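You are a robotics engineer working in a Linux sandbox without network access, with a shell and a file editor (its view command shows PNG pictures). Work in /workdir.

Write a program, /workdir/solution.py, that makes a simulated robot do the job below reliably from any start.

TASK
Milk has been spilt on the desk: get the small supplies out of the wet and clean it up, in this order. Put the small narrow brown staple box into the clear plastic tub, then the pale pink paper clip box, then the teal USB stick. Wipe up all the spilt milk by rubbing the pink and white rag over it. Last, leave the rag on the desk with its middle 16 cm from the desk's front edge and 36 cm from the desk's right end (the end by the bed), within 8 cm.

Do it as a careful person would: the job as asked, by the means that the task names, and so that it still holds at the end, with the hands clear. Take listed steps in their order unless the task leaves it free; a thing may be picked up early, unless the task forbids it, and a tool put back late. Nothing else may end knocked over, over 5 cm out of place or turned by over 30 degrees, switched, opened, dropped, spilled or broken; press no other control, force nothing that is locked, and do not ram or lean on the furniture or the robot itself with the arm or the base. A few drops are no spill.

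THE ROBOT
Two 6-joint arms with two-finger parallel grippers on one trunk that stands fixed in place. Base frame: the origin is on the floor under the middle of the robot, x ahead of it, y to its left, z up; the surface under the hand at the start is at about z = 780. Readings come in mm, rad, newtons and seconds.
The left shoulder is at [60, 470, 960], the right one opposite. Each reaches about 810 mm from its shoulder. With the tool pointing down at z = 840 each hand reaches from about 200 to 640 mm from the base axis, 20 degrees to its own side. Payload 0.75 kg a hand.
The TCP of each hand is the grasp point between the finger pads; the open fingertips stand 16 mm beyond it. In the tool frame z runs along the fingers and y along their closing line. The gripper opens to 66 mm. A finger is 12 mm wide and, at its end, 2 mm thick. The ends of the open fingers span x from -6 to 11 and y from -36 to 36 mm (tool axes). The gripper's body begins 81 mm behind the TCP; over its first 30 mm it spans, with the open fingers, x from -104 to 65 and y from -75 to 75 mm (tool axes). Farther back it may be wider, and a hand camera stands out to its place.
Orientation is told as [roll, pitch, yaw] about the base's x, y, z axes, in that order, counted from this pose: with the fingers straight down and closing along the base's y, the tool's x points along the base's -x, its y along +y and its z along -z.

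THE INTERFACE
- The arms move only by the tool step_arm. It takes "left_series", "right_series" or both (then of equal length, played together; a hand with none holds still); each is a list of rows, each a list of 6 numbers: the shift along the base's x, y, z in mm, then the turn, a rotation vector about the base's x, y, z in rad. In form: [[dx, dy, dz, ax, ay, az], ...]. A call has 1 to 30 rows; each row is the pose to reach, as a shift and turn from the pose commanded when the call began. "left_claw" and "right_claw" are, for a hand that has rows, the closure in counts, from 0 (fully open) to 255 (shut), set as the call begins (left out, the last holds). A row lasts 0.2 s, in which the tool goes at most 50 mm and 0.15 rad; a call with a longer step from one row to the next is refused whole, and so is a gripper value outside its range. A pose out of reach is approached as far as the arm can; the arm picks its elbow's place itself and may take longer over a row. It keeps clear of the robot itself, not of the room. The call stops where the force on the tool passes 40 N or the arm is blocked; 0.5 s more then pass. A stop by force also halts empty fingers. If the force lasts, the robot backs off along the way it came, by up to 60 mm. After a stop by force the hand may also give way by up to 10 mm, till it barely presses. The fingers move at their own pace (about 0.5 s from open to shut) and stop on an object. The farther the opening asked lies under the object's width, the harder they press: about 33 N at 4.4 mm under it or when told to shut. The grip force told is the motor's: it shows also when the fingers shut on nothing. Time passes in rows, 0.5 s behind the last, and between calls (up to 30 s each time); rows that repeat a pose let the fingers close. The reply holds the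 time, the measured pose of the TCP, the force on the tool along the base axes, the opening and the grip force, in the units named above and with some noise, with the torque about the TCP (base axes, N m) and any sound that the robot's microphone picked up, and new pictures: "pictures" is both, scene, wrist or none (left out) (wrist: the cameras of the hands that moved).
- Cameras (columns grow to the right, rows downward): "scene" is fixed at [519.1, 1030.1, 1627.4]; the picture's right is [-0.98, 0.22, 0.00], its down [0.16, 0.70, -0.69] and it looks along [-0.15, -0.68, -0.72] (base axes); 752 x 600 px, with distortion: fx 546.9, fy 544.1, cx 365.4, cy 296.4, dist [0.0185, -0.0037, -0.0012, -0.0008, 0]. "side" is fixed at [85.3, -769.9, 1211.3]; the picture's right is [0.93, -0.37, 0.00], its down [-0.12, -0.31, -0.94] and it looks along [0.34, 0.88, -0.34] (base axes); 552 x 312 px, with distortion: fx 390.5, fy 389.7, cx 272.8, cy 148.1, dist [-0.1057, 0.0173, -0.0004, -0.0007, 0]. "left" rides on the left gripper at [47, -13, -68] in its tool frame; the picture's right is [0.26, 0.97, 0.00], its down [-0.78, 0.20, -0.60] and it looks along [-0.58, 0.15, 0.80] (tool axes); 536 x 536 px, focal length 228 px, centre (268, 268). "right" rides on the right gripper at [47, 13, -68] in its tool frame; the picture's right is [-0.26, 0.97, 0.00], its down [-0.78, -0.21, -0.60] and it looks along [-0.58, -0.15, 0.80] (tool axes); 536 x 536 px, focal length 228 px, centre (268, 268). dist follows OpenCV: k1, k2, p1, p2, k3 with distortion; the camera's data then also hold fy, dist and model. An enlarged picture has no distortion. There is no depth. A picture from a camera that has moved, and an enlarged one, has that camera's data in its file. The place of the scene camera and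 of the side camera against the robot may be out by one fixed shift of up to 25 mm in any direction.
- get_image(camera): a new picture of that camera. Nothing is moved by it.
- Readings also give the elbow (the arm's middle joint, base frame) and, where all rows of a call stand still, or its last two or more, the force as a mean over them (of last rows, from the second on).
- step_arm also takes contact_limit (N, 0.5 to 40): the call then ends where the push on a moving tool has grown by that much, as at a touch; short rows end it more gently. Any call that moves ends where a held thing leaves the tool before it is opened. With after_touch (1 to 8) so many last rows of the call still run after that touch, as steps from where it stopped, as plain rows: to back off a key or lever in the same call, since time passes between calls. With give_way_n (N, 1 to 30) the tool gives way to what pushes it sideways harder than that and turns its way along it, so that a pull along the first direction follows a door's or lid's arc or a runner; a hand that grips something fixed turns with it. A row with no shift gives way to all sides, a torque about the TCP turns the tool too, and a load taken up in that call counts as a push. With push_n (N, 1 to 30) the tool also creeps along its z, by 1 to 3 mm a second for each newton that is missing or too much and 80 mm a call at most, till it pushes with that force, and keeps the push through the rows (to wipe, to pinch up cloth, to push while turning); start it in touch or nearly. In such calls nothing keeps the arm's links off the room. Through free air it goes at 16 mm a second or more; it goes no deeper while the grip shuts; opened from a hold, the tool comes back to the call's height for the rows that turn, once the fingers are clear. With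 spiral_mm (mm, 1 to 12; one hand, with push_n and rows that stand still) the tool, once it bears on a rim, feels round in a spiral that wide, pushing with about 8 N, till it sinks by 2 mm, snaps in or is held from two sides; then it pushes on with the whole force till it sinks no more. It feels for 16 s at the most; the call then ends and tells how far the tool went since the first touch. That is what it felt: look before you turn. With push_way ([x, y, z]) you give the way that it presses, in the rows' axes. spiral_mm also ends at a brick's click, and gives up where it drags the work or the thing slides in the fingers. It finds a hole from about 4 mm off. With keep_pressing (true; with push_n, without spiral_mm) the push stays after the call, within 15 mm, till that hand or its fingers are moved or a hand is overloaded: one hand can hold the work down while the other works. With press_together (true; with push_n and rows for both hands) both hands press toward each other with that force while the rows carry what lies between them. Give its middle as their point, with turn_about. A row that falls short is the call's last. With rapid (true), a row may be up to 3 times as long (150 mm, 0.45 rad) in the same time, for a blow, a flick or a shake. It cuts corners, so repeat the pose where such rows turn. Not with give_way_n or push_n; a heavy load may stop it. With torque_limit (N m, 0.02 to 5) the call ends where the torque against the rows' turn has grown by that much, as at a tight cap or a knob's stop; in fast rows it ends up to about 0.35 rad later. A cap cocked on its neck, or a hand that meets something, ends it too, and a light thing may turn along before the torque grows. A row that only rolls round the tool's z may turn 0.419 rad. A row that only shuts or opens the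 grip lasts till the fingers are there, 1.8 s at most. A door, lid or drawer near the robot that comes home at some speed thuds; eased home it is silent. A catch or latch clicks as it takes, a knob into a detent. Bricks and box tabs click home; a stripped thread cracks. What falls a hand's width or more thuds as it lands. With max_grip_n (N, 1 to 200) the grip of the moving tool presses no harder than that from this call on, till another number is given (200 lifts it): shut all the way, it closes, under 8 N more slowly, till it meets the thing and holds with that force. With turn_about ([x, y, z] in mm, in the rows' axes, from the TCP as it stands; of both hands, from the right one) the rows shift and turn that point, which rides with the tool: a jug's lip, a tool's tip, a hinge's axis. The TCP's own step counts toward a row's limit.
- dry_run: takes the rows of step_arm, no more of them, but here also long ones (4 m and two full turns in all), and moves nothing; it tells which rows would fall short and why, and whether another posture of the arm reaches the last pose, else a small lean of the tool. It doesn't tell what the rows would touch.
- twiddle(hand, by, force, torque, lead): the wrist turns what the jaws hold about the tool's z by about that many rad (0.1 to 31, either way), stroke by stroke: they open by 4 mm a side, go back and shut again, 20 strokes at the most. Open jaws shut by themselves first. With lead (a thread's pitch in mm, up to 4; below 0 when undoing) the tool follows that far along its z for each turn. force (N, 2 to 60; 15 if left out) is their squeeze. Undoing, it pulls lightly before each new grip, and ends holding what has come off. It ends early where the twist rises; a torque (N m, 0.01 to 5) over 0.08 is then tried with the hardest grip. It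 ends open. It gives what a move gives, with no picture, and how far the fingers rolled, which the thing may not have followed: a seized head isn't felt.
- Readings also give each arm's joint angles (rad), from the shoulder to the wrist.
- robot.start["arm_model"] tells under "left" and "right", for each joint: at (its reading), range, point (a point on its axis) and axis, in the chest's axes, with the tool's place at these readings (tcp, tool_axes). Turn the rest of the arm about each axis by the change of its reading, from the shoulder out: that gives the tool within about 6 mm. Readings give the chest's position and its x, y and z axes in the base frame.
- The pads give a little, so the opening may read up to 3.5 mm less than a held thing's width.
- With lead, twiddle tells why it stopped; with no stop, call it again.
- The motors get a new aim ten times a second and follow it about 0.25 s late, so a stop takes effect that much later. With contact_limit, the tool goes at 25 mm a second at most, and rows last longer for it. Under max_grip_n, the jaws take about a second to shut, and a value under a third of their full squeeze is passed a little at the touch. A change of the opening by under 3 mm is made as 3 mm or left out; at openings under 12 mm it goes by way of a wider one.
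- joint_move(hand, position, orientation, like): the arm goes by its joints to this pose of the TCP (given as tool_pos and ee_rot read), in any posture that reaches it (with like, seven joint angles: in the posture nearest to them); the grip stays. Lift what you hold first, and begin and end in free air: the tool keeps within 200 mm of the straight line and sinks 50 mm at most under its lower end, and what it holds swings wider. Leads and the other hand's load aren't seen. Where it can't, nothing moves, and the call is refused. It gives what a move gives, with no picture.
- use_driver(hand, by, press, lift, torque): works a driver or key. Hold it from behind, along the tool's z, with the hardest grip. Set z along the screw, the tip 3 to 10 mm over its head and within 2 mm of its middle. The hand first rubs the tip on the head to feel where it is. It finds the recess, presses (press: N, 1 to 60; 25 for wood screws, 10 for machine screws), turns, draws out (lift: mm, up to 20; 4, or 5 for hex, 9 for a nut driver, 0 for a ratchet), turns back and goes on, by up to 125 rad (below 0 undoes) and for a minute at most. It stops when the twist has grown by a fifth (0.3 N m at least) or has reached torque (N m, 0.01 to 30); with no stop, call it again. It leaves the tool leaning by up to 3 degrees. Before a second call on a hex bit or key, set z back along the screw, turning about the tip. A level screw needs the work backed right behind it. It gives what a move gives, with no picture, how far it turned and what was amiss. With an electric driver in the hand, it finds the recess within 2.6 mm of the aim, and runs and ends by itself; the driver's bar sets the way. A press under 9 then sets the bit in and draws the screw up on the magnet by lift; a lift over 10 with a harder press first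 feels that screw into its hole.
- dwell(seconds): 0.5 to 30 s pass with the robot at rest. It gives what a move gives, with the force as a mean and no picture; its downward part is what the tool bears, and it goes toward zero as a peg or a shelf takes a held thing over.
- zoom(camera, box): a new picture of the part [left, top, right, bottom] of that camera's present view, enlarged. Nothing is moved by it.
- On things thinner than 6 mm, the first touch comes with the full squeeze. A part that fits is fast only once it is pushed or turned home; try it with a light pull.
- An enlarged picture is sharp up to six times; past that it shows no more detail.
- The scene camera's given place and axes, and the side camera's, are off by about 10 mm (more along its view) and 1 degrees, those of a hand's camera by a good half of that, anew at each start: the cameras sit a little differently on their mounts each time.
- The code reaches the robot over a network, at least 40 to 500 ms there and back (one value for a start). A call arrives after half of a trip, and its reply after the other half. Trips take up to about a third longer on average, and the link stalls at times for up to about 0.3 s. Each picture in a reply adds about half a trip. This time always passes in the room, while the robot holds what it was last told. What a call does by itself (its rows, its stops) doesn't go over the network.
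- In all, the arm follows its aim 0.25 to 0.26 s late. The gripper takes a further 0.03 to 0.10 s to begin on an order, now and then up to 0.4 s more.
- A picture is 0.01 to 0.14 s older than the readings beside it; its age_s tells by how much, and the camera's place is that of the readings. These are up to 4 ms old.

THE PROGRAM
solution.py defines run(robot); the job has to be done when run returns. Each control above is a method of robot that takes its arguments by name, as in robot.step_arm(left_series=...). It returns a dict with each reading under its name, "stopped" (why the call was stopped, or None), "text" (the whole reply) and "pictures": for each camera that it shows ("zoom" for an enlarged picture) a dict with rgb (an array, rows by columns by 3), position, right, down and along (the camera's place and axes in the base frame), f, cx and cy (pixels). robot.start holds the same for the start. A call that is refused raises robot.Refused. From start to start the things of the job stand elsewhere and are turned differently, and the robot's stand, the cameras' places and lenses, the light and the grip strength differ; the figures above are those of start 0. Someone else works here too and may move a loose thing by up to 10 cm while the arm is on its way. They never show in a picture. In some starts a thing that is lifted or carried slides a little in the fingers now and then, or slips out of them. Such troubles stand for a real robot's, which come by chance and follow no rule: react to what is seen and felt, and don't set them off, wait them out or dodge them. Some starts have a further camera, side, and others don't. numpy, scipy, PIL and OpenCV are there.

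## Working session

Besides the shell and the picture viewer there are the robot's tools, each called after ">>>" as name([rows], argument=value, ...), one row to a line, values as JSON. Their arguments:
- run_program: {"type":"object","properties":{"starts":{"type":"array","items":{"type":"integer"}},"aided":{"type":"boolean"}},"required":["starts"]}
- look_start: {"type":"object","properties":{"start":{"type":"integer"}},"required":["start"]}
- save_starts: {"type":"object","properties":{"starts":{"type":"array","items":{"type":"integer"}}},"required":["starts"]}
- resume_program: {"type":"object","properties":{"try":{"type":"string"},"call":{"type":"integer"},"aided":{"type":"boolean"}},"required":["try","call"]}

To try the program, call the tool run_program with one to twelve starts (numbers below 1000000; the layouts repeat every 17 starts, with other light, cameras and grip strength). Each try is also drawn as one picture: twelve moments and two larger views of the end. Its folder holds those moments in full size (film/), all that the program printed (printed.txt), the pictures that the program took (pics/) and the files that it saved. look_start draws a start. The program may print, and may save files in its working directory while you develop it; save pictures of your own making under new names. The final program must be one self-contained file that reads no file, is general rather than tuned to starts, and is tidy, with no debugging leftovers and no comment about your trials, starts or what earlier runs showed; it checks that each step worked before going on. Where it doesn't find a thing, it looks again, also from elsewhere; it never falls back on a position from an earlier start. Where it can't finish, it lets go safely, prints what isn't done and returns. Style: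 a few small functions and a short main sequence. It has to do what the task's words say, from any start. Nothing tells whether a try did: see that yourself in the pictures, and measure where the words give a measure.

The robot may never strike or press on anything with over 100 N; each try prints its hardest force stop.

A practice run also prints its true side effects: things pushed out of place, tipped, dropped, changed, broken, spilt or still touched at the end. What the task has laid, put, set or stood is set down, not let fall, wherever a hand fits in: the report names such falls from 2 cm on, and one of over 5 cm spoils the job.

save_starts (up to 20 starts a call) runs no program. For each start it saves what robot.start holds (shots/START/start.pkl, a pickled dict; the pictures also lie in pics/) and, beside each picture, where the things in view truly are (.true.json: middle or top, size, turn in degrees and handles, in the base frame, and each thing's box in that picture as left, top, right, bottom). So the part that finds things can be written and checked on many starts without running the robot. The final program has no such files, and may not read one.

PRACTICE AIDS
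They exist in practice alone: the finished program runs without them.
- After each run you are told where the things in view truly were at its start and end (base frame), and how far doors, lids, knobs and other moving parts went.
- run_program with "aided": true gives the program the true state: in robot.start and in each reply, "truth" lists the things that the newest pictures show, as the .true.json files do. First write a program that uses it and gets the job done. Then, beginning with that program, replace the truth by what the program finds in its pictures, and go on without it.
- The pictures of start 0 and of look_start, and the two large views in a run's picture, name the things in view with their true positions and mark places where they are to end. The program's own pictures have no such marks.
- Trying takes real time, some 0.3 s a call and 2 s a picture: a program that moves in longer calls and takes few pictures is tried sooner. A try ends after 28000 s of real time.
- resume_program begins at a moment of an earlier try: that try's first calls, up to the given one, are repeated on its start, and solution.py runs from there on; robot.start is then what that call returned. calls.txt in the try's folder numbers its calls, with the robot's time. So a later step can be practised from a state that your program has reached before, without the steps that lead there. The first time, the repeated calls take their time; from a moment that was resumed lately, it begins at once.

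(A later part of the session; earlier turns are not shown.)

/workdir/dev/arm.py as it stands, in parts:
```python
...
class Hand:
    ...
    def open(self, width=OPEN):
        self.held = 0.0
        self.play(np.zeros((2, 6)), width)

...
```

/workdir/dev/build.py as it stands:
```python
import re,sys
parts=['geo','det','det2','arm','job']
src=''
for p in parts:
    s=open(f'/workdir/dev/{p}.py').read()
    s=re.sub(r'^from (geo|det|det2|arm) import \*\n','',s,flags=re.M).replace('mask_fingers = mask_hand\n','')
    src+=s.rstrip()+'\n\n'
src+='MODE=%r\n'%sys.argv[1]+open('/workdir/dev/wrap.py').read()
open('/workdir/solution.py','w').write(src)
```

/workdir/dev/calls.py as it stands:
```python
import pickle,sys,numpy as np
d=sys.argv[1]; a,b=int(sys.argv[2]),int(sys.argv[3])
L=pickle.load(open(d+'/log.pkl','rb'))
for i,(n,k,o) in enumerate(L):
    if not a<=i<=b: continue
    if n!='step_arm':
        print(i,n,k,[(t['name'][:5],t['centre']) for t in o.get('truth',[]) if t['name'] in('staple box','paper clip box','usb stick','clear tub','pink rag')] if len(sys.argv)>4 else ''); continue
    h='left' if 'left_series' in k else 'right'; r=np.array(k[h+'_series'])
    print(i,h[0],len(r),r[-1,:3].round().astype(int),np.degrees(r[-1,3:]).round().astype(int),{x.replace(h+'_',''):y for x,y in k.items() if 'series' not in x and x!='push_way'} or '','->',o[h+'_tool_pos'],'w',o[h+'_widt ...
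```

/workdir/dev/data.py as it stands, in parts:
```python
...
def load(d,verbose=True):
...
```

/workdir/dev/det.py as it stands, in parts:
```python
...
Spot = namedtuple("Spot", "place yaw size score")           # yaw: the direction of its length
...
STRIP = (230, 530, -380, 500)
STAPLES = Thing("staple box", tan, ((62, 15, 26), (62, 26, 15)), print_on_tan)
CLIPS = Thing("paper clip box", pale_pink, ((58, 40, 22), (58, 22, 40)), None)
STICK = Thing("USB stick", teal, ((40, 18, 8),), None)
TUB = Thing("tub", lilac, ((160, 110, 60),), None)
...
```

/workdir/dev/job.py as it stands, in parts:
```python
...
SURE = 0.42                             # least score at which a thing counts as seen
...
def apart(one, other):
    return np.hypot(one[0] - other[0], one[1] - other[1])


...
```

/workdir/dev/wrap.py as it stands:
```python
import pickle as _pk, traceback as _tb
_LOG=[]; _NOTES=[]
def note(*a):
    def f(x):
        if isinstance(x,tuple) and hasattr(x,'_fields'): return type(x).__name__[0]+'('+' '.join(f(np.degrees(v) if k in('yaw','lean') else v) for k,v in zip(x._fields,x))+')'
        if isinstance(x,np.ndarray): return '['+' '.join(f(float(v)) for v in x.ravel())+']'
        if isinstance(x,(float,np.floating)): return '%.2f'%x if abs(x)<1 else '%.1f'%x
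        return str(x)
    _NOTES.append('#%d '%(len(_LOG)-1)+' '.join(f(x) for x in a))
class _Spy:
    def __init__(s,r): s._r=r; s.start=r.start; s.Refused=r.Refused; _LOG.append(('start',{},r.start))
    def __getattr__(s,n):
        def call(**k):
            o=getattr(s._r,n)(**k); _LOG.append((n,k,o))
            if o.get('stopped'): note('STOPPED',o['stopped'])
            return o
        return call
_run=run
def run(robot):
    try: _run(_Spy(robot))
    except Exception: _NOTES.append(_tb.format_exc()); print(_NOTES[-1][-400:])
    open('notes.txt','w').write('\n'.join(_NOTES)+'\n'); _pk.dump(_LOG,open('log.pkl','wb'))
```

View /workdir/view/a.png

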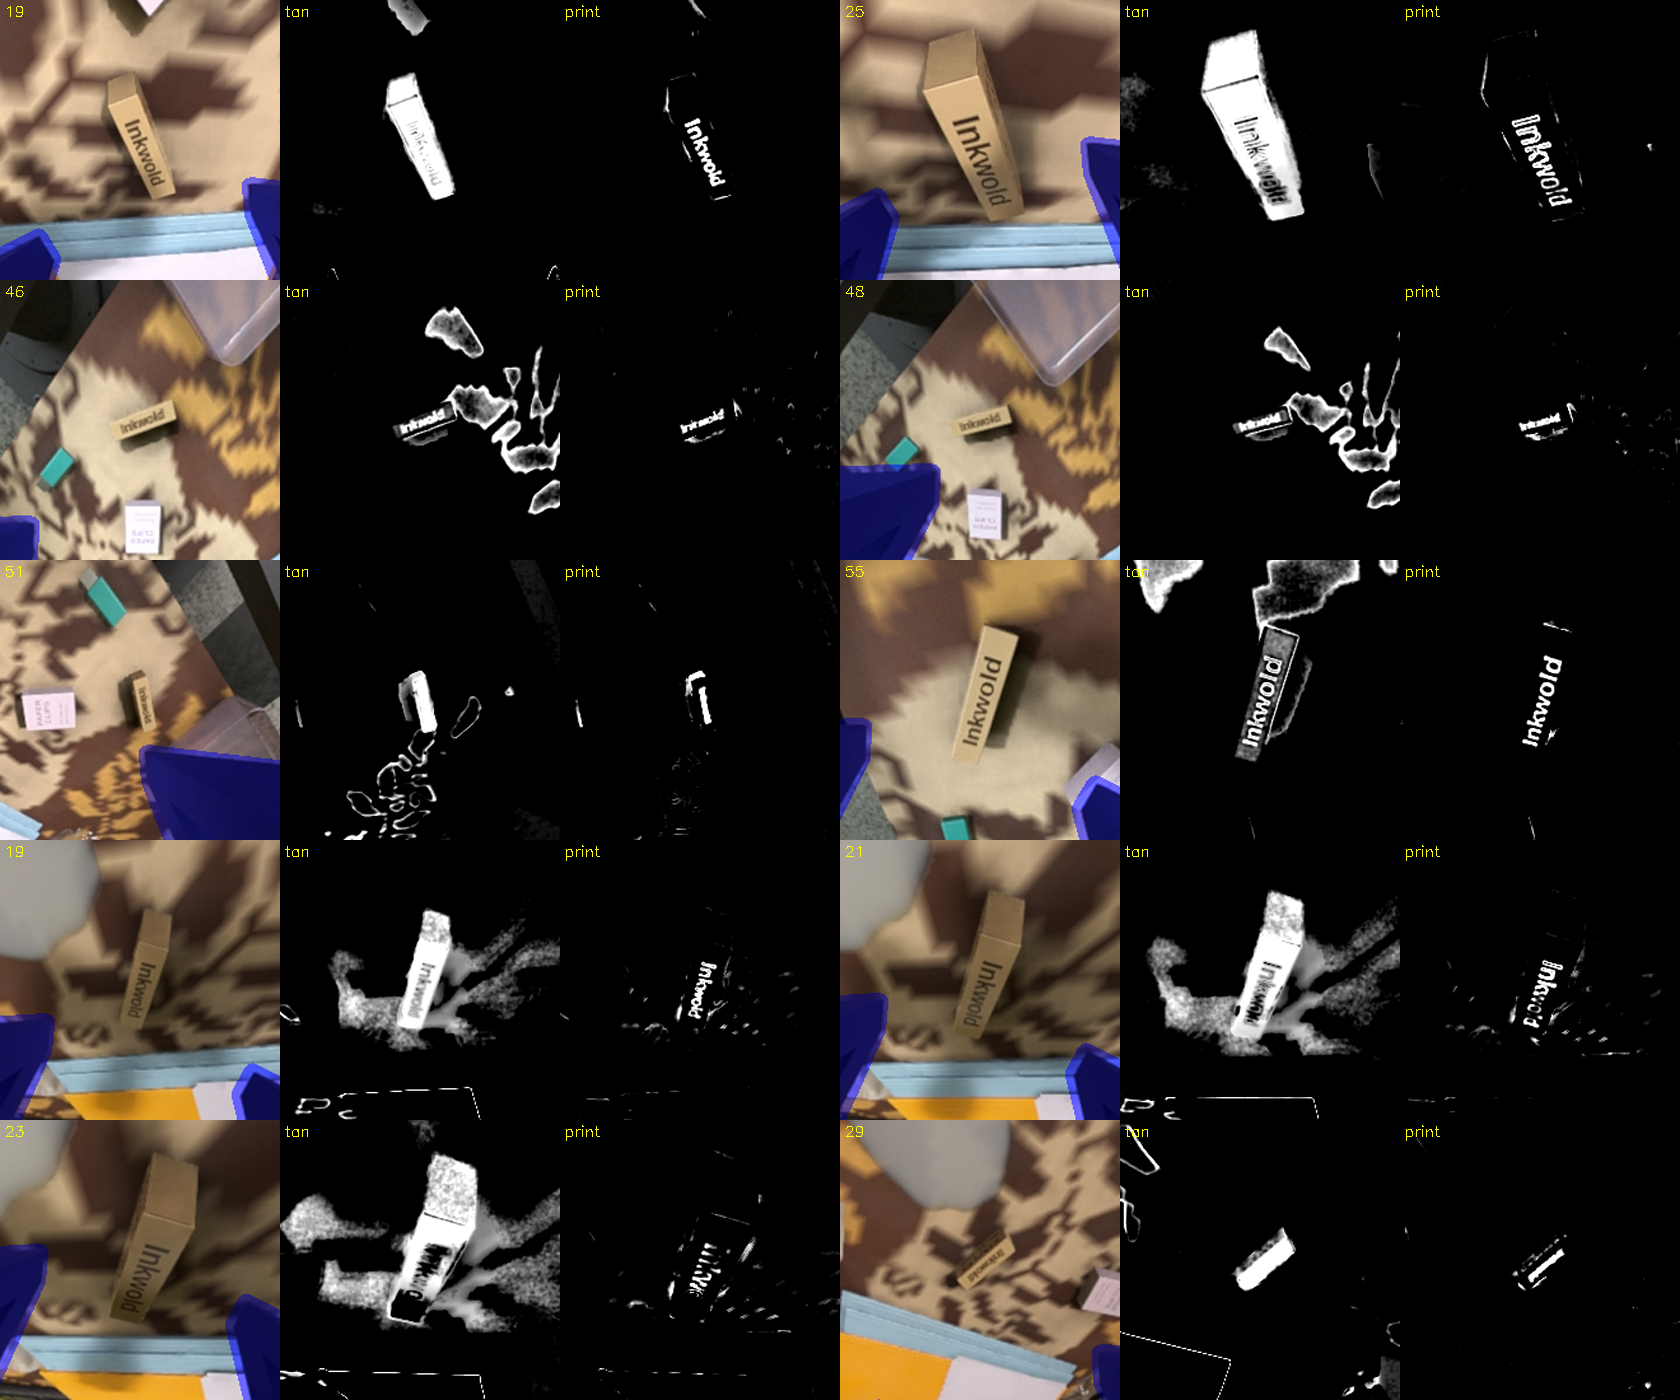

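```bash
cd /workdir; python3 - <<'E'
import pickle
L=pickle.load(open('runs/012_start10/log.pkl','rb'))
for t in L[55][2]['truth']:
    if t['name'] in('staple box','usb stick','clear tub'): print(t)
E
cat >> dev/wrap.py <<'E'

_locate=locate
_NAMES={'staple box':'staple box','paper clip box':'paper clip box','USB stick':'usb stick','tub':'clear tub','rag':'pink rag'}
def locate(thing,views,area):
    spot=_locate(thing,views,area)
    t=next((t for t in _LOG[-1][2].get('truth',[]) if t['name']==_NAMES[thing.name]),None)
    if t and len(views)==1 and area[0]<t['centre'][0]<area[1] and area[2]<t['centre'][1]<area[3]:
        off=apart(spot.place,t['centre'])
        if spot.score<SURE or off>12:
            note('MISS',thing.name,spot,t['centre'])
            if HELP and thing is STAPLES and t['centre'][2]<800:
                if off<6: return spot._replace(score=0.5)
                return Spot(np.array(t['centre'][:2]),np.radians(t['turn']),thing.sizes[t['centre'][2]<790],0.5)
    return spot
E
sed -i "s/src+='MODE=%r\\\\n'%sys.argv\[1\]+/src+='MODE=%r\\\\nHELP=%r\\\\n'%(sys.argv[1],len(sys.argv)>2)+/" dev/build.py; cat dev/build.py | tail -3
```

```text
{'name': 'staple box', 'centre': [307.0, 54.0, 793.0], 'size': [62.0, 15.0, 26.0], 'yaw': 65.0, 'tilt': 0, 'foot_top_z': [780.0, 806.0]}
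{'name': 'clear tub', 'centre': [273.0, 205.0, 810.0], 'size': [110.0, 160.0, 60.0], 'yaw': 1.0, 'tilt': 0, 'foot_top_z': [780.0, 840.0]}
{'name': 'usb stick', 'centre': [275.0, -51.0, 784.0], 'size': [8.0, 18.0, 52.0], 'yaw': -90.0, 'tilt': 90, 'foot_top_z': [780.0, 788.0]}
    src+=s.rstrip()+'\n\n'
src+='MODE=%r\nHELP=%r\n'%(sys.argv[1],len(sys.argv)>2)+open('/workdir/dev/wrap.py').read()
open('/workdir/solution.py','w').write(src)
```

```bash
cd /workdir; sed -i "s/t\['turn'\]/t['yaw']/" dev/wrap.py; python3 dev/build.py supplies help; tail -5 solution.py | head -2; grep -n "^MODE\|^HELP" solution.py
```

```text
            note('MISS',thing.name,spot,t['centre'])
            if HELP and thing is STAPLES and t['centre'][2]<800:
865:MODE='supplies'
866:HELP=True
```

>>> run_program(starts=[10,14,1,6], aided=true)

```text
start 10: the program ran to its end; ended at 155 s after 133 calls; force stops 0; side effects: none; picture: runs/013_start10/film.png
truly, at the start (base frame, mm): staple box middle [480.0, -25.0, 793.0], turned 24.0 degrees; clear tub middle [273.0, 205.0, 810.0], turned 1.0 degrees; paper clip box middle [387.0, -21.0, 791.0], turned -134.0 degrees; usb stick middle [275.0, -51.0, 784.0], turned -90.0 degrees; pink rag middle [569.0, -317.0, 788.0], its own corners [[487.0, -251.0, 781.0], [535.0, -373.0, 781.0], [646.0, -392.0, 785.0], [647.0, -240.0, 781.0]], 46% lying open; front desk strip top [355.0, 235.0, 780.0], turned -90.0 degrees
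truly, at the end (base frame, mm): staple box middle [273.0, 164.0, 797.0], turned -176.0 degrees; clear tub middle [271.0, 211.0, 810.0], turned 2.0 degrees; paper clip box middle [272.0, 193.0, 795.0], turned -88.0 degrees; usb stick middle [277.0, 247.0, 788.0], turned -127.0 degrees; pink rag middle [569.0, -317.0, 788.0], its own corners [[487.0, -251.0, 781.0], [535.0, -373.0, 781.0], [646.0, -392.0, 785.0], [647.0, -240.0, 781.0]], 46% lying open; front desk strip top [355.0, 235.0, 780.0], turned -90.0 degrees; near power lead middle [586.0, 254.0, 786.0]; crumpled plastic bag middle [596.0, 238.0, 784.0], its own corners [[509.0, 341.0, 787.0], [519.0, 152.0, 780.0], [680.0, 134.0, 781.0], [678.0, 334.0, 780.0]], 80% lying open; near lead plug middle [609.0, 233.0, 800.0], turned 35.0 degrees; near lead connector middle [654.0, 268.0, 789.0], turned -174.0 degrees; small bubble wrap scrap middle [665.0, 295.0, 798.0], its own corners [[611.0, 310.0, 790.0], [646.0, 242.0, 809.0], [718.0, 281.0, 787.0], [681.0, 348.0, 783.0]], 95% lying open
truly, parts that move: socket one switch turns from -11 (shut) to 11 (open) degrees: -11 at the start, -11 to -11 on the way, -11 at the end; lower blue folder cover turns from 0 (shut) to 178 (open) degrees: -0 at the start, -0 to -0 on the way, -0 at the end; upper blue folder cover turns from 0 (shut) to 178 (open) degrees: -0 at the start, -0 to -0 on the way, -0 at the end; yellow folder cover turns from 0 (shut) to 178 (open) degrees: -0 at the start, -0 to -0 on the way, -0 at the end; number pad zero key slides from 0 (shut) to 3 (open) mm: -0 at the start, -0 to -0 on the way, -0 at the end; number pad dot key slides from 0 (shut) to 3 (open) mm: -0 at the start, -0 to -0 on the way, -0 at the end; right key slides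 from 0 (shut) to 3 (open) mm: -0 at the start, -0 to -0 on the way, -0 at the end; down key slides from 0 (shut) to 3 (open) mm: -0 at the start, -0 to -0 on the way, -0 at the end

start 14: the program ran to its end; ended at 172 s after 123 calls; force stops 0; side effects: none; picture: runs/013_start14/film.png
truly, at the start (base frame, mm): staple box middle [516.0, -22.0, 793.0], turned -23.0 degrees; clear tub middle [355.0, 305.0, 810.0], turned -95.0 degrees; paper clip box middle [480.0, 134.0, 791.0], turned 15.0 degrees; usb stick middle [325.0, 49.0, 784.0], turned -90.0 degrees; pink rag middle [619.0, -217.0, 788.0], its own corners [[537.0, -151.0, 781.0], [585.0, -273.0, 781.0], [696.0, -292.0, 785.0], [697.0, -140.0, 781.0]], 46% lying open; front desk strip top [405.0, 335.0, 780.0], turned -90.0 degrees; near power lead middle [636.0, 353.0, 786.0]; crumpled plastic bag middle [646.0, 338.0, 784.0], its own corners [[559.0, 441.0, 787.0], [569.0, 252.0, 780.0], [730.0, 234.0, 781.0], [728.0, 433.0, 780.0]], 80% lying open; video lead middle [707.0, 154.0, 784.0]; near lead plug middle [659.0, 333.0, 800.0], turned 35.0 degrees
truly, at the end (base frame, mm): staple box middle [393.0, 310.0, 797.0], turned -94.0 degrees; clear tub middle [350.0, 307.0, 810.0], turned -95.0 degrees; paper clip box middle [360.0, 307.0, 795.0], turned 0.0 degrees; usb stick middle [308.0, 301.0, 788.0], turned 17.0 degrees; pink rag middle [619.0, -217.0, 788.0], its own corners [[537.0, -151.0, 781.0], [585.0, -273.0, 781.0], [696.0, -292.0, 785.0], [697.0, -140.0, 781.0]], 46% lying open; front desk strip top [405.0, 335.0, 780.0], turned -90.0 degrees; near power lead middle [636.0, 353.0, 786.0]; crumpled plastic bag middle [646.0, 338.0, 784.0], its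 own corners [[559.0, 441.0, 787.0], [569.0, 252.0, 780.0], [730.0, 234.0, 781.0], [728.0, 433.0, 780.0]], 80% lying open; near lead plug middle [659.0, 333.0, 800.0], turned 35.0 degrees; near lead connector middle [704.0, 368.0, 789.0], turned -174.0 degrees; video lead middle [707.0, 154.0, 784.0]; small bubble wrap scrap middle [715.0, 395.0, 798.0], its own corners [[661.0, 410.0, 790.0], [696.0, 342.0, 809.0], [768.0, 381.0, 787.0], [731.0, 448.0, 783.0]], 95% lying open; near video lead plug middle [737.0, 281.0, 788.0], turned 172.0 degrees
truly, parts that move: lower blue folder cover turns from 0 (shut) to 178 (open) degrees: -0 at the start, -0 to -0 on the way, -0 at the end; upper blue folder cover turns from 0 (shut) to 178 (open) degrees: -0 at the start, -0 to -0 on the way, -0 at the end; right key slides from 0 (shut) to 3 (open) mm: -0 at the start, -0 to -0 on the way, -0 at the end; number pad zero key slides from 0 (shut) to 3 (open) mm: -0 at the start, -0 to -0 on the way, -0 at the end; number pad dot key slides from 0 (shut) to 3 (open) mm: -0 at the start, -0 to -0 on the way, -0 at the end; left key slides from 0 (shut) to 3 (open) mm: -0 at the start, -0 to -0 on the way, -0 at the end; down key slides from 0 (shut) to 3 (open) mm: -0 at the start, -0 to -0 on the way, -0 at the end; number pad enter key slides from 0 (shut) to 3 (open) mm: -0 at the start, -0 to -0 on the way, -0 at the end

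start 1: the program ran to its end; ended at 177 s after 134 calls; force stops 0; side effects: none; picture: runs/013_start1/film.png
truly, at the start (base frame, mm): staple box middle [452.0, -63.0, 793.0], turned 159.0 degrees; clear tub middle [351.0, 370.0, 810.0], turned -6.0 degrees; paper clip box middle [380.0, 120.0, 791.0], turned -41.0 degrees; usb stick middle [275.0, -1.0, 784.0], turned -90.0 degrees; pink rag middle [569.0, -267.0, 788.0], its own corners [[487.0, -201.0, 781.0], [535.0, -323.0, 781.0], [646.0, -342.0, 785.0], [647.0, -190.0, 781.0]], 46% lying open; front desk strip top [355.0, 285.0, 780.0], turned -90.0 degrees; near power lead middle [586.0, 304.0, 786.0]; crumpled plastic bag middle [596.0, 288.0, 784.0], its own corners [[509.0, 391.0, 787.0], [519.0, 202.0, 780.0], [680.0, 184.0, 781.0], [678.0, 384.0, 780.0]], 80% lying open; near lead plug middle [609.0, 283.0, 800.0], turned 35.0 degrees; video lead middle [657.0, 104.0, 784.0]; near lead connector middle [654.0, 318.0, 789.0], turned -174.0 degrees; near video lead plug middle [687.0, 231.0, 788.0], turned 172.0 degrees; small bubble wrap scrap middle [665.0, 345.0, 798.0], its own corners [[611.0, 360.0, 790.0], [646.0, 292.0, 809.0], [718.0, 331.0, 787.0], [681.0, 398.0, 783.0]], 95% lying open; top paper sheet middle [689.0, 65.0, 806.0], its own corners [[574.0, 151.0, 794.0], [594.0, -44.0, 796.0], [804.0, -22.0, 817.0], [783.0, 173.0, 815.0]], 100% lying open; bottom paper sheet middle [688.0, 63.0, 805.0], its own corners [[576.0, 154.0, 794.0], [589.0, -42.0, 795.0], [800.0, -28.0, 816.0], [786.0, 168.0, 815.0]], 100% lying open; middle paper sheet middle [690.0, 65.0, 806.0], its own corners [[572.0, 148.0, 794.0], [598.0, -46.0, 797.0], [808.0, -17.0, 817.0],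 [781.0, 177.0, 815.0]], 100% lying open
truly, at the end (base frame, mm): staple box middle [342.0, 325.0, 797.0], turned -2.0 degrees; clear tub middle [351.0, 371.0, 810.0], turned -6.0 degrees; paper clip box middle [341.0, 361.0, 795.0], turned 83.0 degrees; usb stick middle [358.0, 410.0, 788.0], turned -136.0 degrees; pink rag middle [569.0, -267.0, 788.0], its own corners [[487.0, -201.0, 781.0], [535.0, -323.0, 781.0], [646.0, -342.0, 785.0], [647.0, -190.0, 781.0]], 46% lying open; front desk strip top [355.0, 285.0, 780.0], turned -90.0 degrees; near power lead middle [586.0, 304.0, 786.0]; crumpled plastic bag middle [596.0, 288.0, 784.0], its own corners [[509.0, 391.0, 787.0], [519.0, 202.0, 780.0], [680.0, 184.0, 781.0], [678.0, 384.0, 780.0]], 80% lying open; near lead plug middle [609.0, 283.0, 800.0], turned 35.0 degrees; small bubble wrap scrap middle [665.0, 345.0, 798.0], its own corners [[611.0, 360.0, 790.0], [646.0, 292.0, 809.0], [718.0, 331.0, 787.0], [681.0, 398.0, 783.0]], 95% lying open; near lead connector middle [654.0, 318.0, 789.0], turned -174.0 degrees; large bubble wrap middle [683.0, 489.0, 805.0], its own corners [[530.0, 603.0, 842.0], [504.0, 423.0, 820.0], [831.0, 354.0, 830.0], [864.0, 572.0, 838.0]], 86% lying open; far video lead plug middle [715.0, 383.0, 787.0], turned -22.0 degrees; near video lead plug middle [687.0, 231.0, 788.0], turned 172.0 degrees; socket one switch middle [682.0, 625.0, 817.0], turned to -11.0 degrees (shut -11.0, open 11.0); far lead connector middle [699.0, 199.0, 789.0], turned 178.0 degrees
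truly, parts that move: lower blue folder cover turns from 0 (shut) to 178 (open) degrees: -0 at the start, -0 to -0 on the way, -0 at the end; upper blue folder cover turns from 0 (shut) to 178 (open) degrees: -0 at the start, -0 to -0 on the way, -0 at the end; right ctrl key slides from 0 (shut) to 3 (open) mm: -0 at the start, -0 to -0 on the way, -0 at the end; left key slides from 0 (shut) to 3 (open) mm: -0 at the start, -0 to -0 on the way, -0 at the end; yellow folder cover turns from 0 (shut) to 178 (open) degrees: -0 at the start, -0 to -0 on the way, -0 at the end; down key slides from 0 (shut) to 3 (open) mm: -0 at the start, -0 to -0 on the way, -0 at the end; number pad dot key slides from 0 (shut) to 3 (open) mm: -0 at the start, -0 to -0 on the way, -0 at the end; number pad zero key slides from 0 (shut) to 3 (open) mm: -0 at the start, -0 to -0 on the way, -0 at the end

start 6: the program ran to its end; ended at 217 s after 132 calls; force stops 0; side effects: none; picture: runs/013_start6/film.png
truly, at the start (base frame, mm): staple box middle [453.0, -65.0, 793.0], turned -117.0 degrees; clear tub middle [418.0, 359.0, 810.0], turned 5.0 degrees; paper clip box middle [343.0, 45.0, 791.0], turned 17.0 degrees; usb stick middle [275.0, -1.0, 784.0], turned -90.0 degrees; pink rag middle [569.0, -267.0, 788.0], its own corners [[487.0, -201.0, 781.0], [535.0, -323.0, 781.0], [646.0, -342.0, 785.0], [647.0, -190.0, 781.0]], 46% lying open; front desk strip top [355.0, 285.0, 780.0], turned -90.0 degrees; near power lead middle [586.0, 304.0, 786.0]; crumpled plastic bag middle [596.0, 288.0, 784.0], its own corners [[509.0, 391.0, 787.0], [519.0, 202.0, 780.0], [680.0, 184.0, 781.0], [678.0, 384.0, 780.0]], 80% lying open; near lead plug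 middle [609.0, 283.0, 800.0], turned 35.0 degrees; video lead middle [657.0, 104.0, 784.0]; top paper sheet middle [689.0, 65.0, 806.0], its own corners [[574.0, 151.0, 794.0], [594.0, -44.0, 796.0], [804.0, -22.0, 817.0], [783.0, 173.0, 815.0]], 100% lying open; bottom paper sheet middle [688.0, 63.0, 805.0], its own corners [[576.0, 154.0, 794.0], [589.0, -42.0, 795.0], [800.0, -28.0, 816.0], [786.0, 168.0, 815.0]], 100% lying open; middle paper sheet middle [690.0, 65.0, 806.0], its own corners [[572.0, 148.0, 794.0], [598.0, -46.0, 797.0], [808.0, -17.0, 817.0], [781.0, 177.0, 815.0]], 100% lying open; near lead connector middle [654.0, 318.0, 789.0], turned -174.0 degrees; near video lead plug middle [687.0, 231.0, 788.0], turned 172.0 degrees
truly, at the end (base frame, mm): staple box middle [418.0, 307.0, 797.0], turned 18.0 degrees; clear tub middle [417.0, 364.0, 810.0], turned 6.0 degrees; paper clip box middle [417.0, 354.0, 795.0], turned 99.0 degrees; usb stick middle [419.0, 406.0, 788.0], turned -96.0 degrees; pink rag middle [569.0, -267.0, 788.0], its own corners [[487.0, -201.0, 781.0], [535.0, -323.0, 781.0], [646.0, -342.0, 785.0], [647.0, -190.0, 781.0]], 46% lying open; front desk strip top [355.0, 285.0, 780.0], turned -90.0 degrees; near power lead middle [586.0, 304.0, 786.0]; crumpled plastic bag middle [596.0, 288.0, 784.0], its own corners [[509.0, 391.0, 787.0], [519.0, 202.0, 780.0], [680.0, 184.0, 781.0], [678.0, 384.0, 780.0]], 80% lying open; near lead plug middle [609.0, 283.0, 800.0], turned 35.0 degrees; small bubble wrap scrap middle [665.0, 345.0, 798.0], its own corners [[611.0, 360.0, 790.0], [646.0, 292.0, 809.0], [718.0, 331.0, 787.0], [681.0, 398.0, 783.0]], 95% lying open; near lead connector middle [654.0, 318.0, 789.0],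 turned -174.0 degrees; large bubble wrap middle [683.0, 489.0, 805.0], its own corners [[530.0, 603.0, 842.0], [504.0, 423.0, 820.0], [831.0, 354.0, 830.0], [864.0, 572.0, 838.0]], 86% lying open; far video lead plug middle [715.0, 383.0, 787.0], turned -22.0 degrees; near video lead plug middle [687.0, 231.0, 788.0], turned 172.0 degrees; socket one switch middle [682.0, 625.0, 817.0], turned to -11.0 degrees (shut -11.0, open 11.0); far lead connector middle [699.0, 199.0, 789.0], turned 178.0 degrees
truly, parts that move: socket one switch turns from -11 (shut) to 11 (open) degrees: -11 at the start, -11 to -11 on the way, -11 at the end; lower blue folder cover turns from 0 (shut) to 178 (open) degrees: -0 at the start, -0 to -0 on the way, -0 at the end; upper blue folder cover turns from 0 (shut) to 178 (open) degrees: -0 at the start, -0 to -0 on the way, -0 at the end; yellow folder cover turns from 0 (shut) to 178 (open) degrees: -0 at the start, -0 to -0 on the way, -0 at the end; left key slides from 0 (shut) to 3 (open) mm: -0 at the start, -0 to -0 on the way, -0 at the end; down key slides from 0 (shut) to 3 (open) mm: -0 at the start, -0 to -0 on the way, -0 at the end; number pad dot key slides from 0 (shut) to 3 (open) mm: -0 at the start, -0 to -0 on the way, -0 at the end; number pad zero key slides from 0 (shut) to 3 (open) mm: -0 at the start, -0 to -0 on the way, -0 at the end
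```

```bash
cd /workdir; for s in 10 14 1 6; do echo == $s; grep -v "sees" runs/013_start$s/notes.txt | grep -v spots| sed 's/(160, 110, 60)//g; s/(62, 15, 26)//; s/(58, 40, 22)//; s/(40, 18, 8)//' | cut -c1-130; done
```

```text
== 10
#26 down [479.1 -21.9 807.8] A(479.3 -23.2 805.0 24.6 20.0)
#36 set 14.4 [305.0 56.0 805.7] A(305 54 803.0 65.0 20.0)
#43 in tub staple box S([215.0 97.0] 171.0  0.00) [108.6 63.4]
#45 MISS staple box S([308.8 59.5] 73.2  0.30) [305.0, 52.0, 793.0]
#47 MISS staple box S([307.5 53.5] 65.4  0.23) [305.0, 52.0, 793.0]
#53 down [308.0 54.9 805.9] A(306.2 54.4 805.0 -114.6 0.00)
#59 tub S([275.2 207.4] 91.7  0.72) S([273.7 208.2] 91.4  0.42)
#65 set 14.0 [274.4 169.7 811.5] A(276.4 165.4 806.0 1.7 0.00)
#70 in tub staple box S([274.5 169.0] 0.00  0.46) [38.6 1.5]
#83 down [387.7 -18.2 804.5] A(387.6 -19.2 805.0 -44.9 5.0)
#90 MISS tub S([274.3 208.9] 91.2  0.32) [273.0, 205.0, 810.0]
#90 tub S([275.0 207.6] 91.5  0.72) S([274.3 208.9] 91.2  0.32)
#95 set 39.2 [273.9 206.2 809.1] A(275.0 204.6 806.0 1.5 5.0)
#100 in tub paper clip box S([273.4 204.2] 0.77  0.42) [3.6 1.5]
#115 down [272.6 -41.0 797.3] A(275.0 -42.5 800.0 -90.0 0.00)
#122 MISS tub S([274.4 218.4] 86.9  0.26) [273.0, 205.0, 810.0]
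#122 tub S([274.8 207.8] 91.4  0.72) S([274.4 218.4] 86.9  0.26)
#128 set 17.3 [274.0 249.0 795.9] A(273.8 247.7 806.0 1.4 0.00)
#133 in tub USB stick S([271.5 250.0] -0.01  0.76) [36.3 0.57]
== 14
#21 MISS staple box S([512.9 -20.5] 157.1  0.42) [516.0, -22.0, 793.0]
#23 MISS staple box S([495.2 -13.7] 158.2  0.11) [516.0, -22.0, 793.0]
#25 down [515.2 -21.5 805.0] A(516.0 -22.0 805.0 -23.0 30.0)
#36 set 14.2 [414.6 553.7 804.6] A(413 554 803.0 13.4 30.0)
#51 down [411.1 540.9 806.3] A(411.0 542.2 805.0 12.9 0.00)
#57 tub S([354.2 305.6] 174.9  0.71) S([354.5 305.9] 174.5  0.47)
#62 set 14.2 [393.3 303.8 812.6] A(396.0 301.9 806.0 -95.1 0.00)
#67 in tub staple box S([393.3 308.2] 85.4  0.71) [38.8 6.1]
#77 down [476.9 134.8 806.4] A(477.7 135.8 805.0 -74.2 0.00)
#83 MISS tub S([354.6 304.9] -4.9  0.41) [355.0, 305.0, 810.0]
#83 tub S([354.1 305.4] 175.2  0.74) S([354.6 304.9] -4.9  0.41)
#89 set 39.3 [354.4 307.0 802.8] A(357.1 305.2 806.0 -94.8 0.00)
#94 in tub paper clip box S([352.7 306.4] 84.7  0.52) [1.4 0.95]
#106 down [322.9 58.4 797.7] A(323.5 56.5 800.0 -90.0 0.00)
#113 tub S([354.1 305.3] 175.2  0.74) S([353.1 306.5] 174.8  0.46)
#118 set 17.5 [311.0 309.5 800.1] A(314.2 308.6 806.0 -94.8 0.00)
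#123 in tub USB stick S([306.4 308.2] 86.2  0.63) [41.9 2.6]
== 1
#22 MISS staple box S([393.5 -138.5] -0.02  0.38) [394.0, -142.0, 793.0]
#35 MISS staple box S([395.0 -138.9] 0.32  0.37) [394.0, -142.0, 793.0]
#37 down [392.3 -141.6 803.2] A(395.0 -138.9 805.0 0.32 20.0)
#47 set 14.3 [355.2 25.6 804.0] A(356 23 803.0 59.0 20.0)
#62 down [357.1 24.2 805.4] A(356.6 23.3 805.0 -119.9 0.00)
#69 tub S([354.9 371.4] 83.6  0.72) S([354.9 371.3] 82.7  0.45)
#74 set 14.3 [345.9 331.3 806.8] A(350.3 329.7 806.0 -6.4 0.00)
#79 in tub staple box S([345.0 330.9] 174.7  0.67) [41.5 5.7]
#88 down [381.0 121.4 805.2] A(381.2 121.7 805.0 -131.5 0.00)
#94 MISS tub S([354.8 372.3] 83.7  0.35) [351.0, 369.0, 810.0]
#94 tub S([355.1 371.6] 83.9  0.65) S([354.8 372.3] 83.7  0.35)
#100 set 39.4 [349.5 370.1 807.0] A(354.8 368.6 806.0 -6.1 0.00)
#105 MISS paper clip box S([346.5 369.9] 174.8  0.40) [342.0, 368.0, 795.0]
#105 in tub paper clip box S([346.5 369.9] 174.8  0.40) [2.6 8.7]
#117 down [275.7 9.3 797.7] A(276.0 8.5 800.0 -90.0 0.00)
#124 MISS tub S([358.0 374.1] 87.9  0.34) [351.0, 369.0, 810.0]
#124 tub S([355.4 371.5] 84.0  0.66) S([358.0 374.1] 87.9  0.34)
#129 set 17.4 [355.0 412.1 800.5] A(359.6 411.3 806.0 -6.0 0.00)
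#134 in tub USB stick S([356.5 413.2] 174.4  0.79) [40.1 3.6]
== 6
#21 MISS staple box S([510.7 -78.1] 93.4  0.37) [513.0, -79.0, 793.0]
#33 MISS staple box S([517.5 -78.4] 93.1  0.41) [515.0, -79.0, 793.0]
#35 down [517.8 -78.1 810.0] A(517.5 -78.4 805.0 93.1 20.0)
#45 set 14.3 [285.5 122.7 808.7] A(285 122 803.0 69.2 20.0)
#61 down [286.2 121.8 807.1] A(285.7 121.8 805.0 -110.8 0.00)
#67 tub S([423.3 362.1] 94.9  0.64) S([422.2 361.3] 94.7  0.49)
#73 set 14.3 [423.5 322.3 809.6] A(426.9 320.3 806.0 4.9 0.00)
#78 in tub staple box S([420.4 322.5] 4.7  0.71) [39.6 6.3]
#87 down [345.2 47.7 806.0] A(344.9 47.8 805.0 -73.3 0.00)
#94 MISS tub S([422.0 362.1] 94.9  0.37) [418.0, 359.0, 810.0]
#94 tub S([423.1 362.5] 95.3  0.69) S([422.0 362.1] 94.9  0.37)
#99 set 39.4 [419.7 361.3 806.4] A(423.4 359.5 806.0 5.3 0.00)
#104 in tub paper clip box S([420.5 362.2] 5.1  0.46) [0.30 2.9]
#115 down [277.0 8.8 797.3] A(276.5 7.5 800.0 -90.0 0.00)
#121 MISS tub S([423.9 369.7] 98.0  0.36) [418.0, 359.0, 810.0]
#121 tub S([423.4 362.2] 95.4  0.67) S([423.9 369.7] 98.0  0.36)
#127 set 17.4 [417.7 401.7 800.4] A(419.7 402.0 806.0 5.4 0.00)
#132 in tub USB stick S([418.5 409.1] 5.9  0.81) [42.0 0.87]
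```

View /workdir/runs/013_start10/film.png

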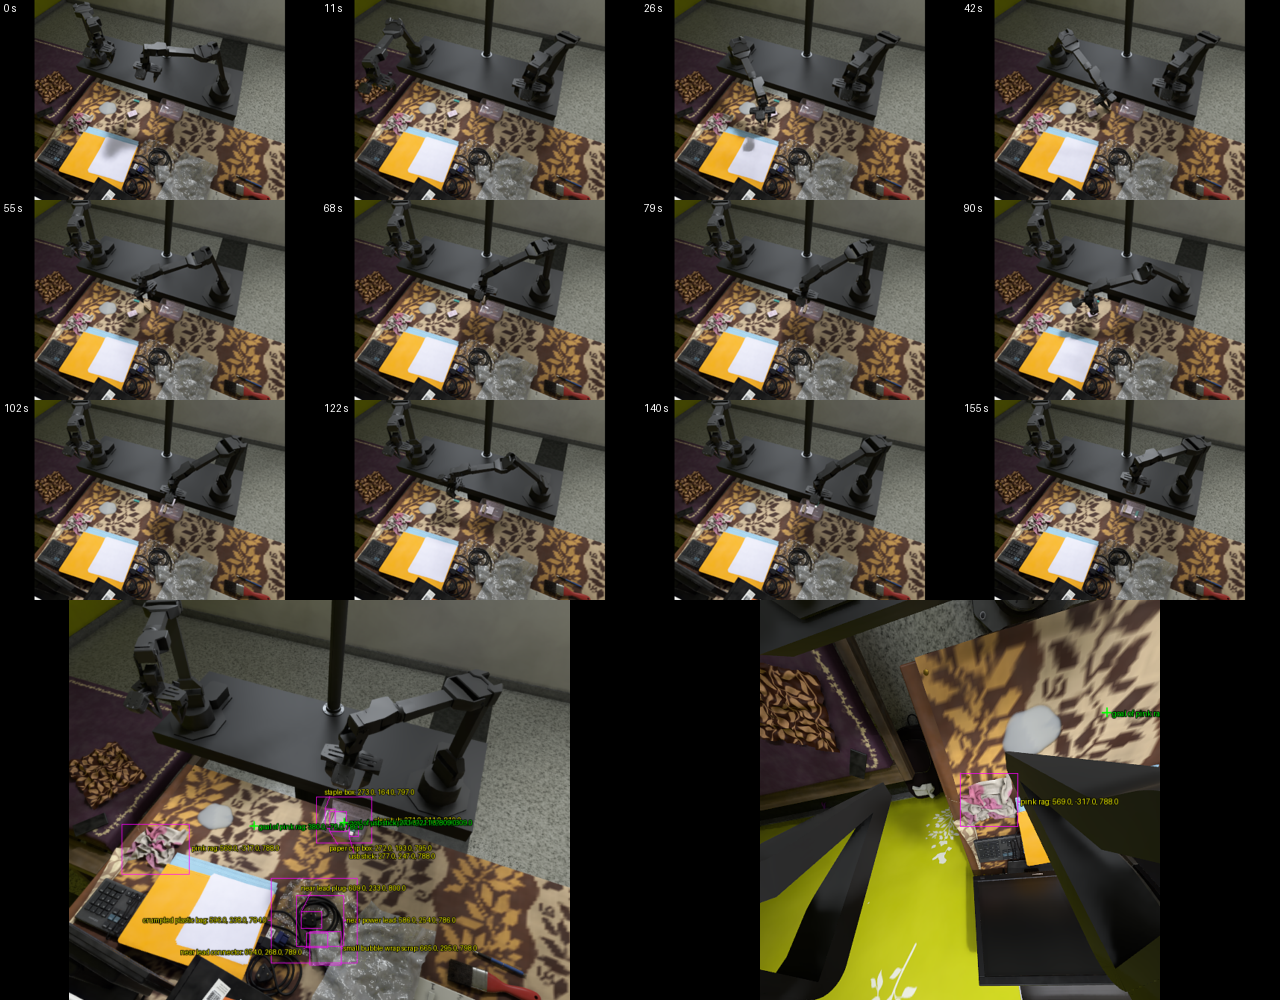

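```bash
cd /workdir; python3 dev/calls.py runs/013_start10 89 134 t | cut -c1-230
```

```text
89 l 1 [  1   0 -10] [ 1  1 -1]  -> [274.0, 206.2, 898.2] w 39.2 9.9 F [-4  4  1] 102.4  
90 get_image {'camera': 'left'} [('stapl', [274.0, 166.0, 797.0]), ('clear', [273.0, 205.0, 810.0]), ('paper', [277.0, 204.0, 884.0]), ('usb s', [275.0, -51.0, 784.0]), ('pink ', [569.0, -317.0, 788.0])]
91 l 1 [ -1  -2 -28] [ 0 -1  1]  -> [274.5, 202.7, 873.1] w 39.2 10.1 F [ 3 -1  5] 103.5  
92 l 3 [ -1   1 -28] [0 0 0]  -> [273.0, 206.1, 845.2] w 39.2 10.2 F [ 3 -2  6] 104.7  
93 l 4 [  0  -2 -36] [0 0 0]  -> [273.2, 203.2, 808.9] w 39.2 9.9 F [-2  2  8] 106.5  
94 l 8 [0 0 0] [0 0 0] {'push_n': 5} -> [273.5, 202.9, 808.1] w 39.2 9.8 F [-3  1  8] 108.7  
95 l 1 [ 0  0 10] [0 0 0]  -> [271.9, 205.6, 808.1] w 39.2 9.7 F [ 2 -3 -5] 109.5  
96 l 2 [0 0 0] [0 0 0] {'claw': 68} -> [272.1, 205.8, 808.2] w 48.2 0.1 F [ 2 -1  0] 111.7  
97 l 3 [ 1 -2 91] [-1 -1  0]  -> [271.3, 205.9, 892.6] w 48.2 0.0 F [-1  2 -8] 112.9  
98 l 2 [0 0 0] [0 0 0] {'claw': 0} -> [271.3, 205.1, 894.6] w 65.9 0.1 F [ 2 -2 -7] 114.1  
99 l 5 [ 40  15 156] [-1  4  0]  -> [312.7, 214.5, 1054.1] w 65.9 0.0 F [-5  4 -8] 115.7  
100 get_image {'camera': 'left'} [('stapl', [275.0, 159.0, 797.0]), ('clear', [273.0, 205.0, 810.0]), ('paper', [273.0, 202.0, 795.0]), ('usb s', [275.0, -51.0, 784.0]), ('pink ', [569.0, -317.0, 788.0])]
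101 l 12 [ -40 -259 -154] [  1   1 -93]  -> [275.9, -39.2, 902.9] w 65.9 0.1 F [-12  27  -4] 119.1  
102 l 1 [-3 -5 -3] [-5 -2 -1]  -> [273.9, -43.0, 881.1] w 65.9 0.1 F [ 12 -28   0] 119.8  
103 l 1 [-1 -2 19] [-2 -1  0]  -> [273.0, -45.9, 898.6] w 65.9 0.0 F [ 12 -25   1] 120.6  
104 get_image {'camera': 'left'} [('stapl', [275.0, 159.0, 797.0]), ('clear', [273.0, 205.0, 810.0]), ('paper', [273.0, 202.0, 795.0]), ('usb s', [275.0, -51.0, 784.0]), ('pink ', [569.0, -317.0, 788.0])]
105 l 1 [  1   3 -38] [1 1 1]  -> [272.3, -42.2, 874.1] w 65.9 0.0 F [  8 -18   2] 121.7  
106 l 1 [  2   0 -13] [1 1 0]  -> [273.6, -42.2, 868.0] w 65.9 0.2 F [-11  24  -2] 122.5  
107 l 1 [ 0  0 -7] [1 0 0]  -> [273.9, -42.9, 860.2] w 65.9 0.1 F [-11  23  -1] 123.2  
108 get_image {'camera': 'left'} [('stapl', [275.0, 159.0, 797.0]), ('clear', [273.0, 205.0, 810.0]), ('paper', [273.0, 202.0, 795.0]), ('usb s', [275.0, -51.0, 784.0]), ('pink ', [569.0, -317.0, 788.0])]
109 l 1 [  0   0 -27] [0 0 0]  -> [276.4, -46.6, 838.3] w 65.9 0.1 F [ 2 -5  5] 124.2  
110 l 1 [-2  3 -5] [0 0 0]  -> [274.8, -43.7, 830.3] w 65.9 0.1 F [-1  4  3] 125.0  
111 get_image {'camera': 'left'} [('stapl', [275.0, 159.0, 797.0]), ('clear', [273.0, 205.0, 810.0]), ('paper', [273.0, 202.0, 795.0]), ('usb s', [275.0, -51.0, 784.0]), ('pink ', [569.0, -317.0, 788.0])]
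112 l 2 [0 0 0] [0 0 0] {'claw': 92} -> [273.9, -41.6, 825.8] w 42.1 0.0 F [ 1 -1  2] 127.4  
113 l 3 [  1  -1 -25] [0 0 0]  -> [273.9, -43.0, 807.8] w 42.1 0.0 F [ 4 -5  4] 128.6  
114 l 8 [0 0 0] [0 0 0] {'push_n': 5} -> [274.0, -43.2, 798.3] w 41.8 0.2 F [  6 -12  13] 130.8  
115 l 1 [ 0  0 10] [0 0 0]  -> [272.3, -41.5, 798.4] w 42.1 0.1 F [-5 10 -1] 131.5  
116 l 4 [0 0 0] [0 0 0] {'max_grip_n': 12, 'claw': 255} -> [272.2, -41.2, 798.3] w 17.3 9.9 F [ 10 -20   5] 134.9  
117 l 5 [  2  -2 103] [0 0 0]  -> [271.5, -40.3, 880.2] w 17.3 10.1 F [-1  3 -8] 136.5  
118 l 1 [ 3 -3 21] [-2 -1  0]  -> [274.7, -45.8, 902.5] w 17.3 9.5 F [  9 -21  -1] 137.5  
119 l 12 [ -1 293  -1] [ 0  0 91]  -> [275.7, 242.3, 923.7] w 17.3 9.8 F [  8 -11   1] 140.4  
120 l 1 [ -2   5 -23] [-1  6  1]  -> [273.9, 248.9, 909.8] w 17.3 10.1 F [ 1 -3  6] 141.3  
121 l 1 [ 0 -2 -9] [ 1  2 -1]  -> [271.1, 250.5, 897.0] w 17.3 9.4 F [-9  9 -2] 142.1  
122 get_image {'camera': 'left'} [('stapl', [275.0, 159.0, 797.0]), ('clear', [273.0, 205.0, 810.0]), ('paper', [273.0, 202.0, 795.0]), ('usb s', [279.0, 250.0, 884.0]), ('pink ', [569.0, -317.0, 788.0])]
123 l 1 [  0  -4 -20] [-2 -2  1]  -> [275.1, 243.8, 880.5] w 17.3 9.6 F [ 3 -1  7] 143.4  
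124 l 1 [-4  2 -4] [0 0 1]  -> [271.3, 245.3, 875.8] w 17.3 9.4 F [ 4 -1  4] 144.2  
125 l 2 [  0   1 -24] [0 0 0]  -> [269.0, 246.6, 852.0] w 17.3 10.0 F [ 3 -1  6] 145.2  
126 l 4 [  2   0 -36] [0 0 0]  -> [272.7, 244.8, 817.6] w 17.3 9.5 F [ 2 -3  7] 146.6  
127 l 8 [0 0 0] [0 0 0] {'push_n': 5} -> [273.7, 244.8, 801.6] w 17.3 9.7 F [ 1  0 10] 148.7  
128 l 1 [ 0  0 10] [0 0 0]  -> [271.0, 247.4, 801.8] w 17.3 9.5 F [ 8 -9 -6] 149.5  
129 l 2 [0 0 0] [0 0 0] {'claw': 153} -> [271.5, 246.6, 801.8] w 26.3 0.0 F [ 4 -4  2] 151.5  
130 l 3 [ -1   0 104] [0 0 0]  -> [269.6, 245.8, 904.2] w 26.3 0.2 F [ 0  2 -8] 152.7  
131 l 2 [0 0 0] [0 0 0] {'claw': 0} -> [269.2, 245.9, 906.2] w 65.9 0.1 F [-2  1 -8] 153.9  
132 l 4 [ 41 -26 152] [-1 -1  0]  -> [307.7, 217.6, 1061.2] w 65.9 0.0 F [-10   8  -6] 155.3  
133 get_image {'camera': 'left'} [('stapl', [273.0, 164.0, 797.0]), ('clear', [271.0, 211.0, 810.0]), ('paper', [272.0, 193.0, 795.0]), ('usb s', [277.0, 247.0, 788.0]), ('pink ', [569.0, -317.0, 788.0])]
```

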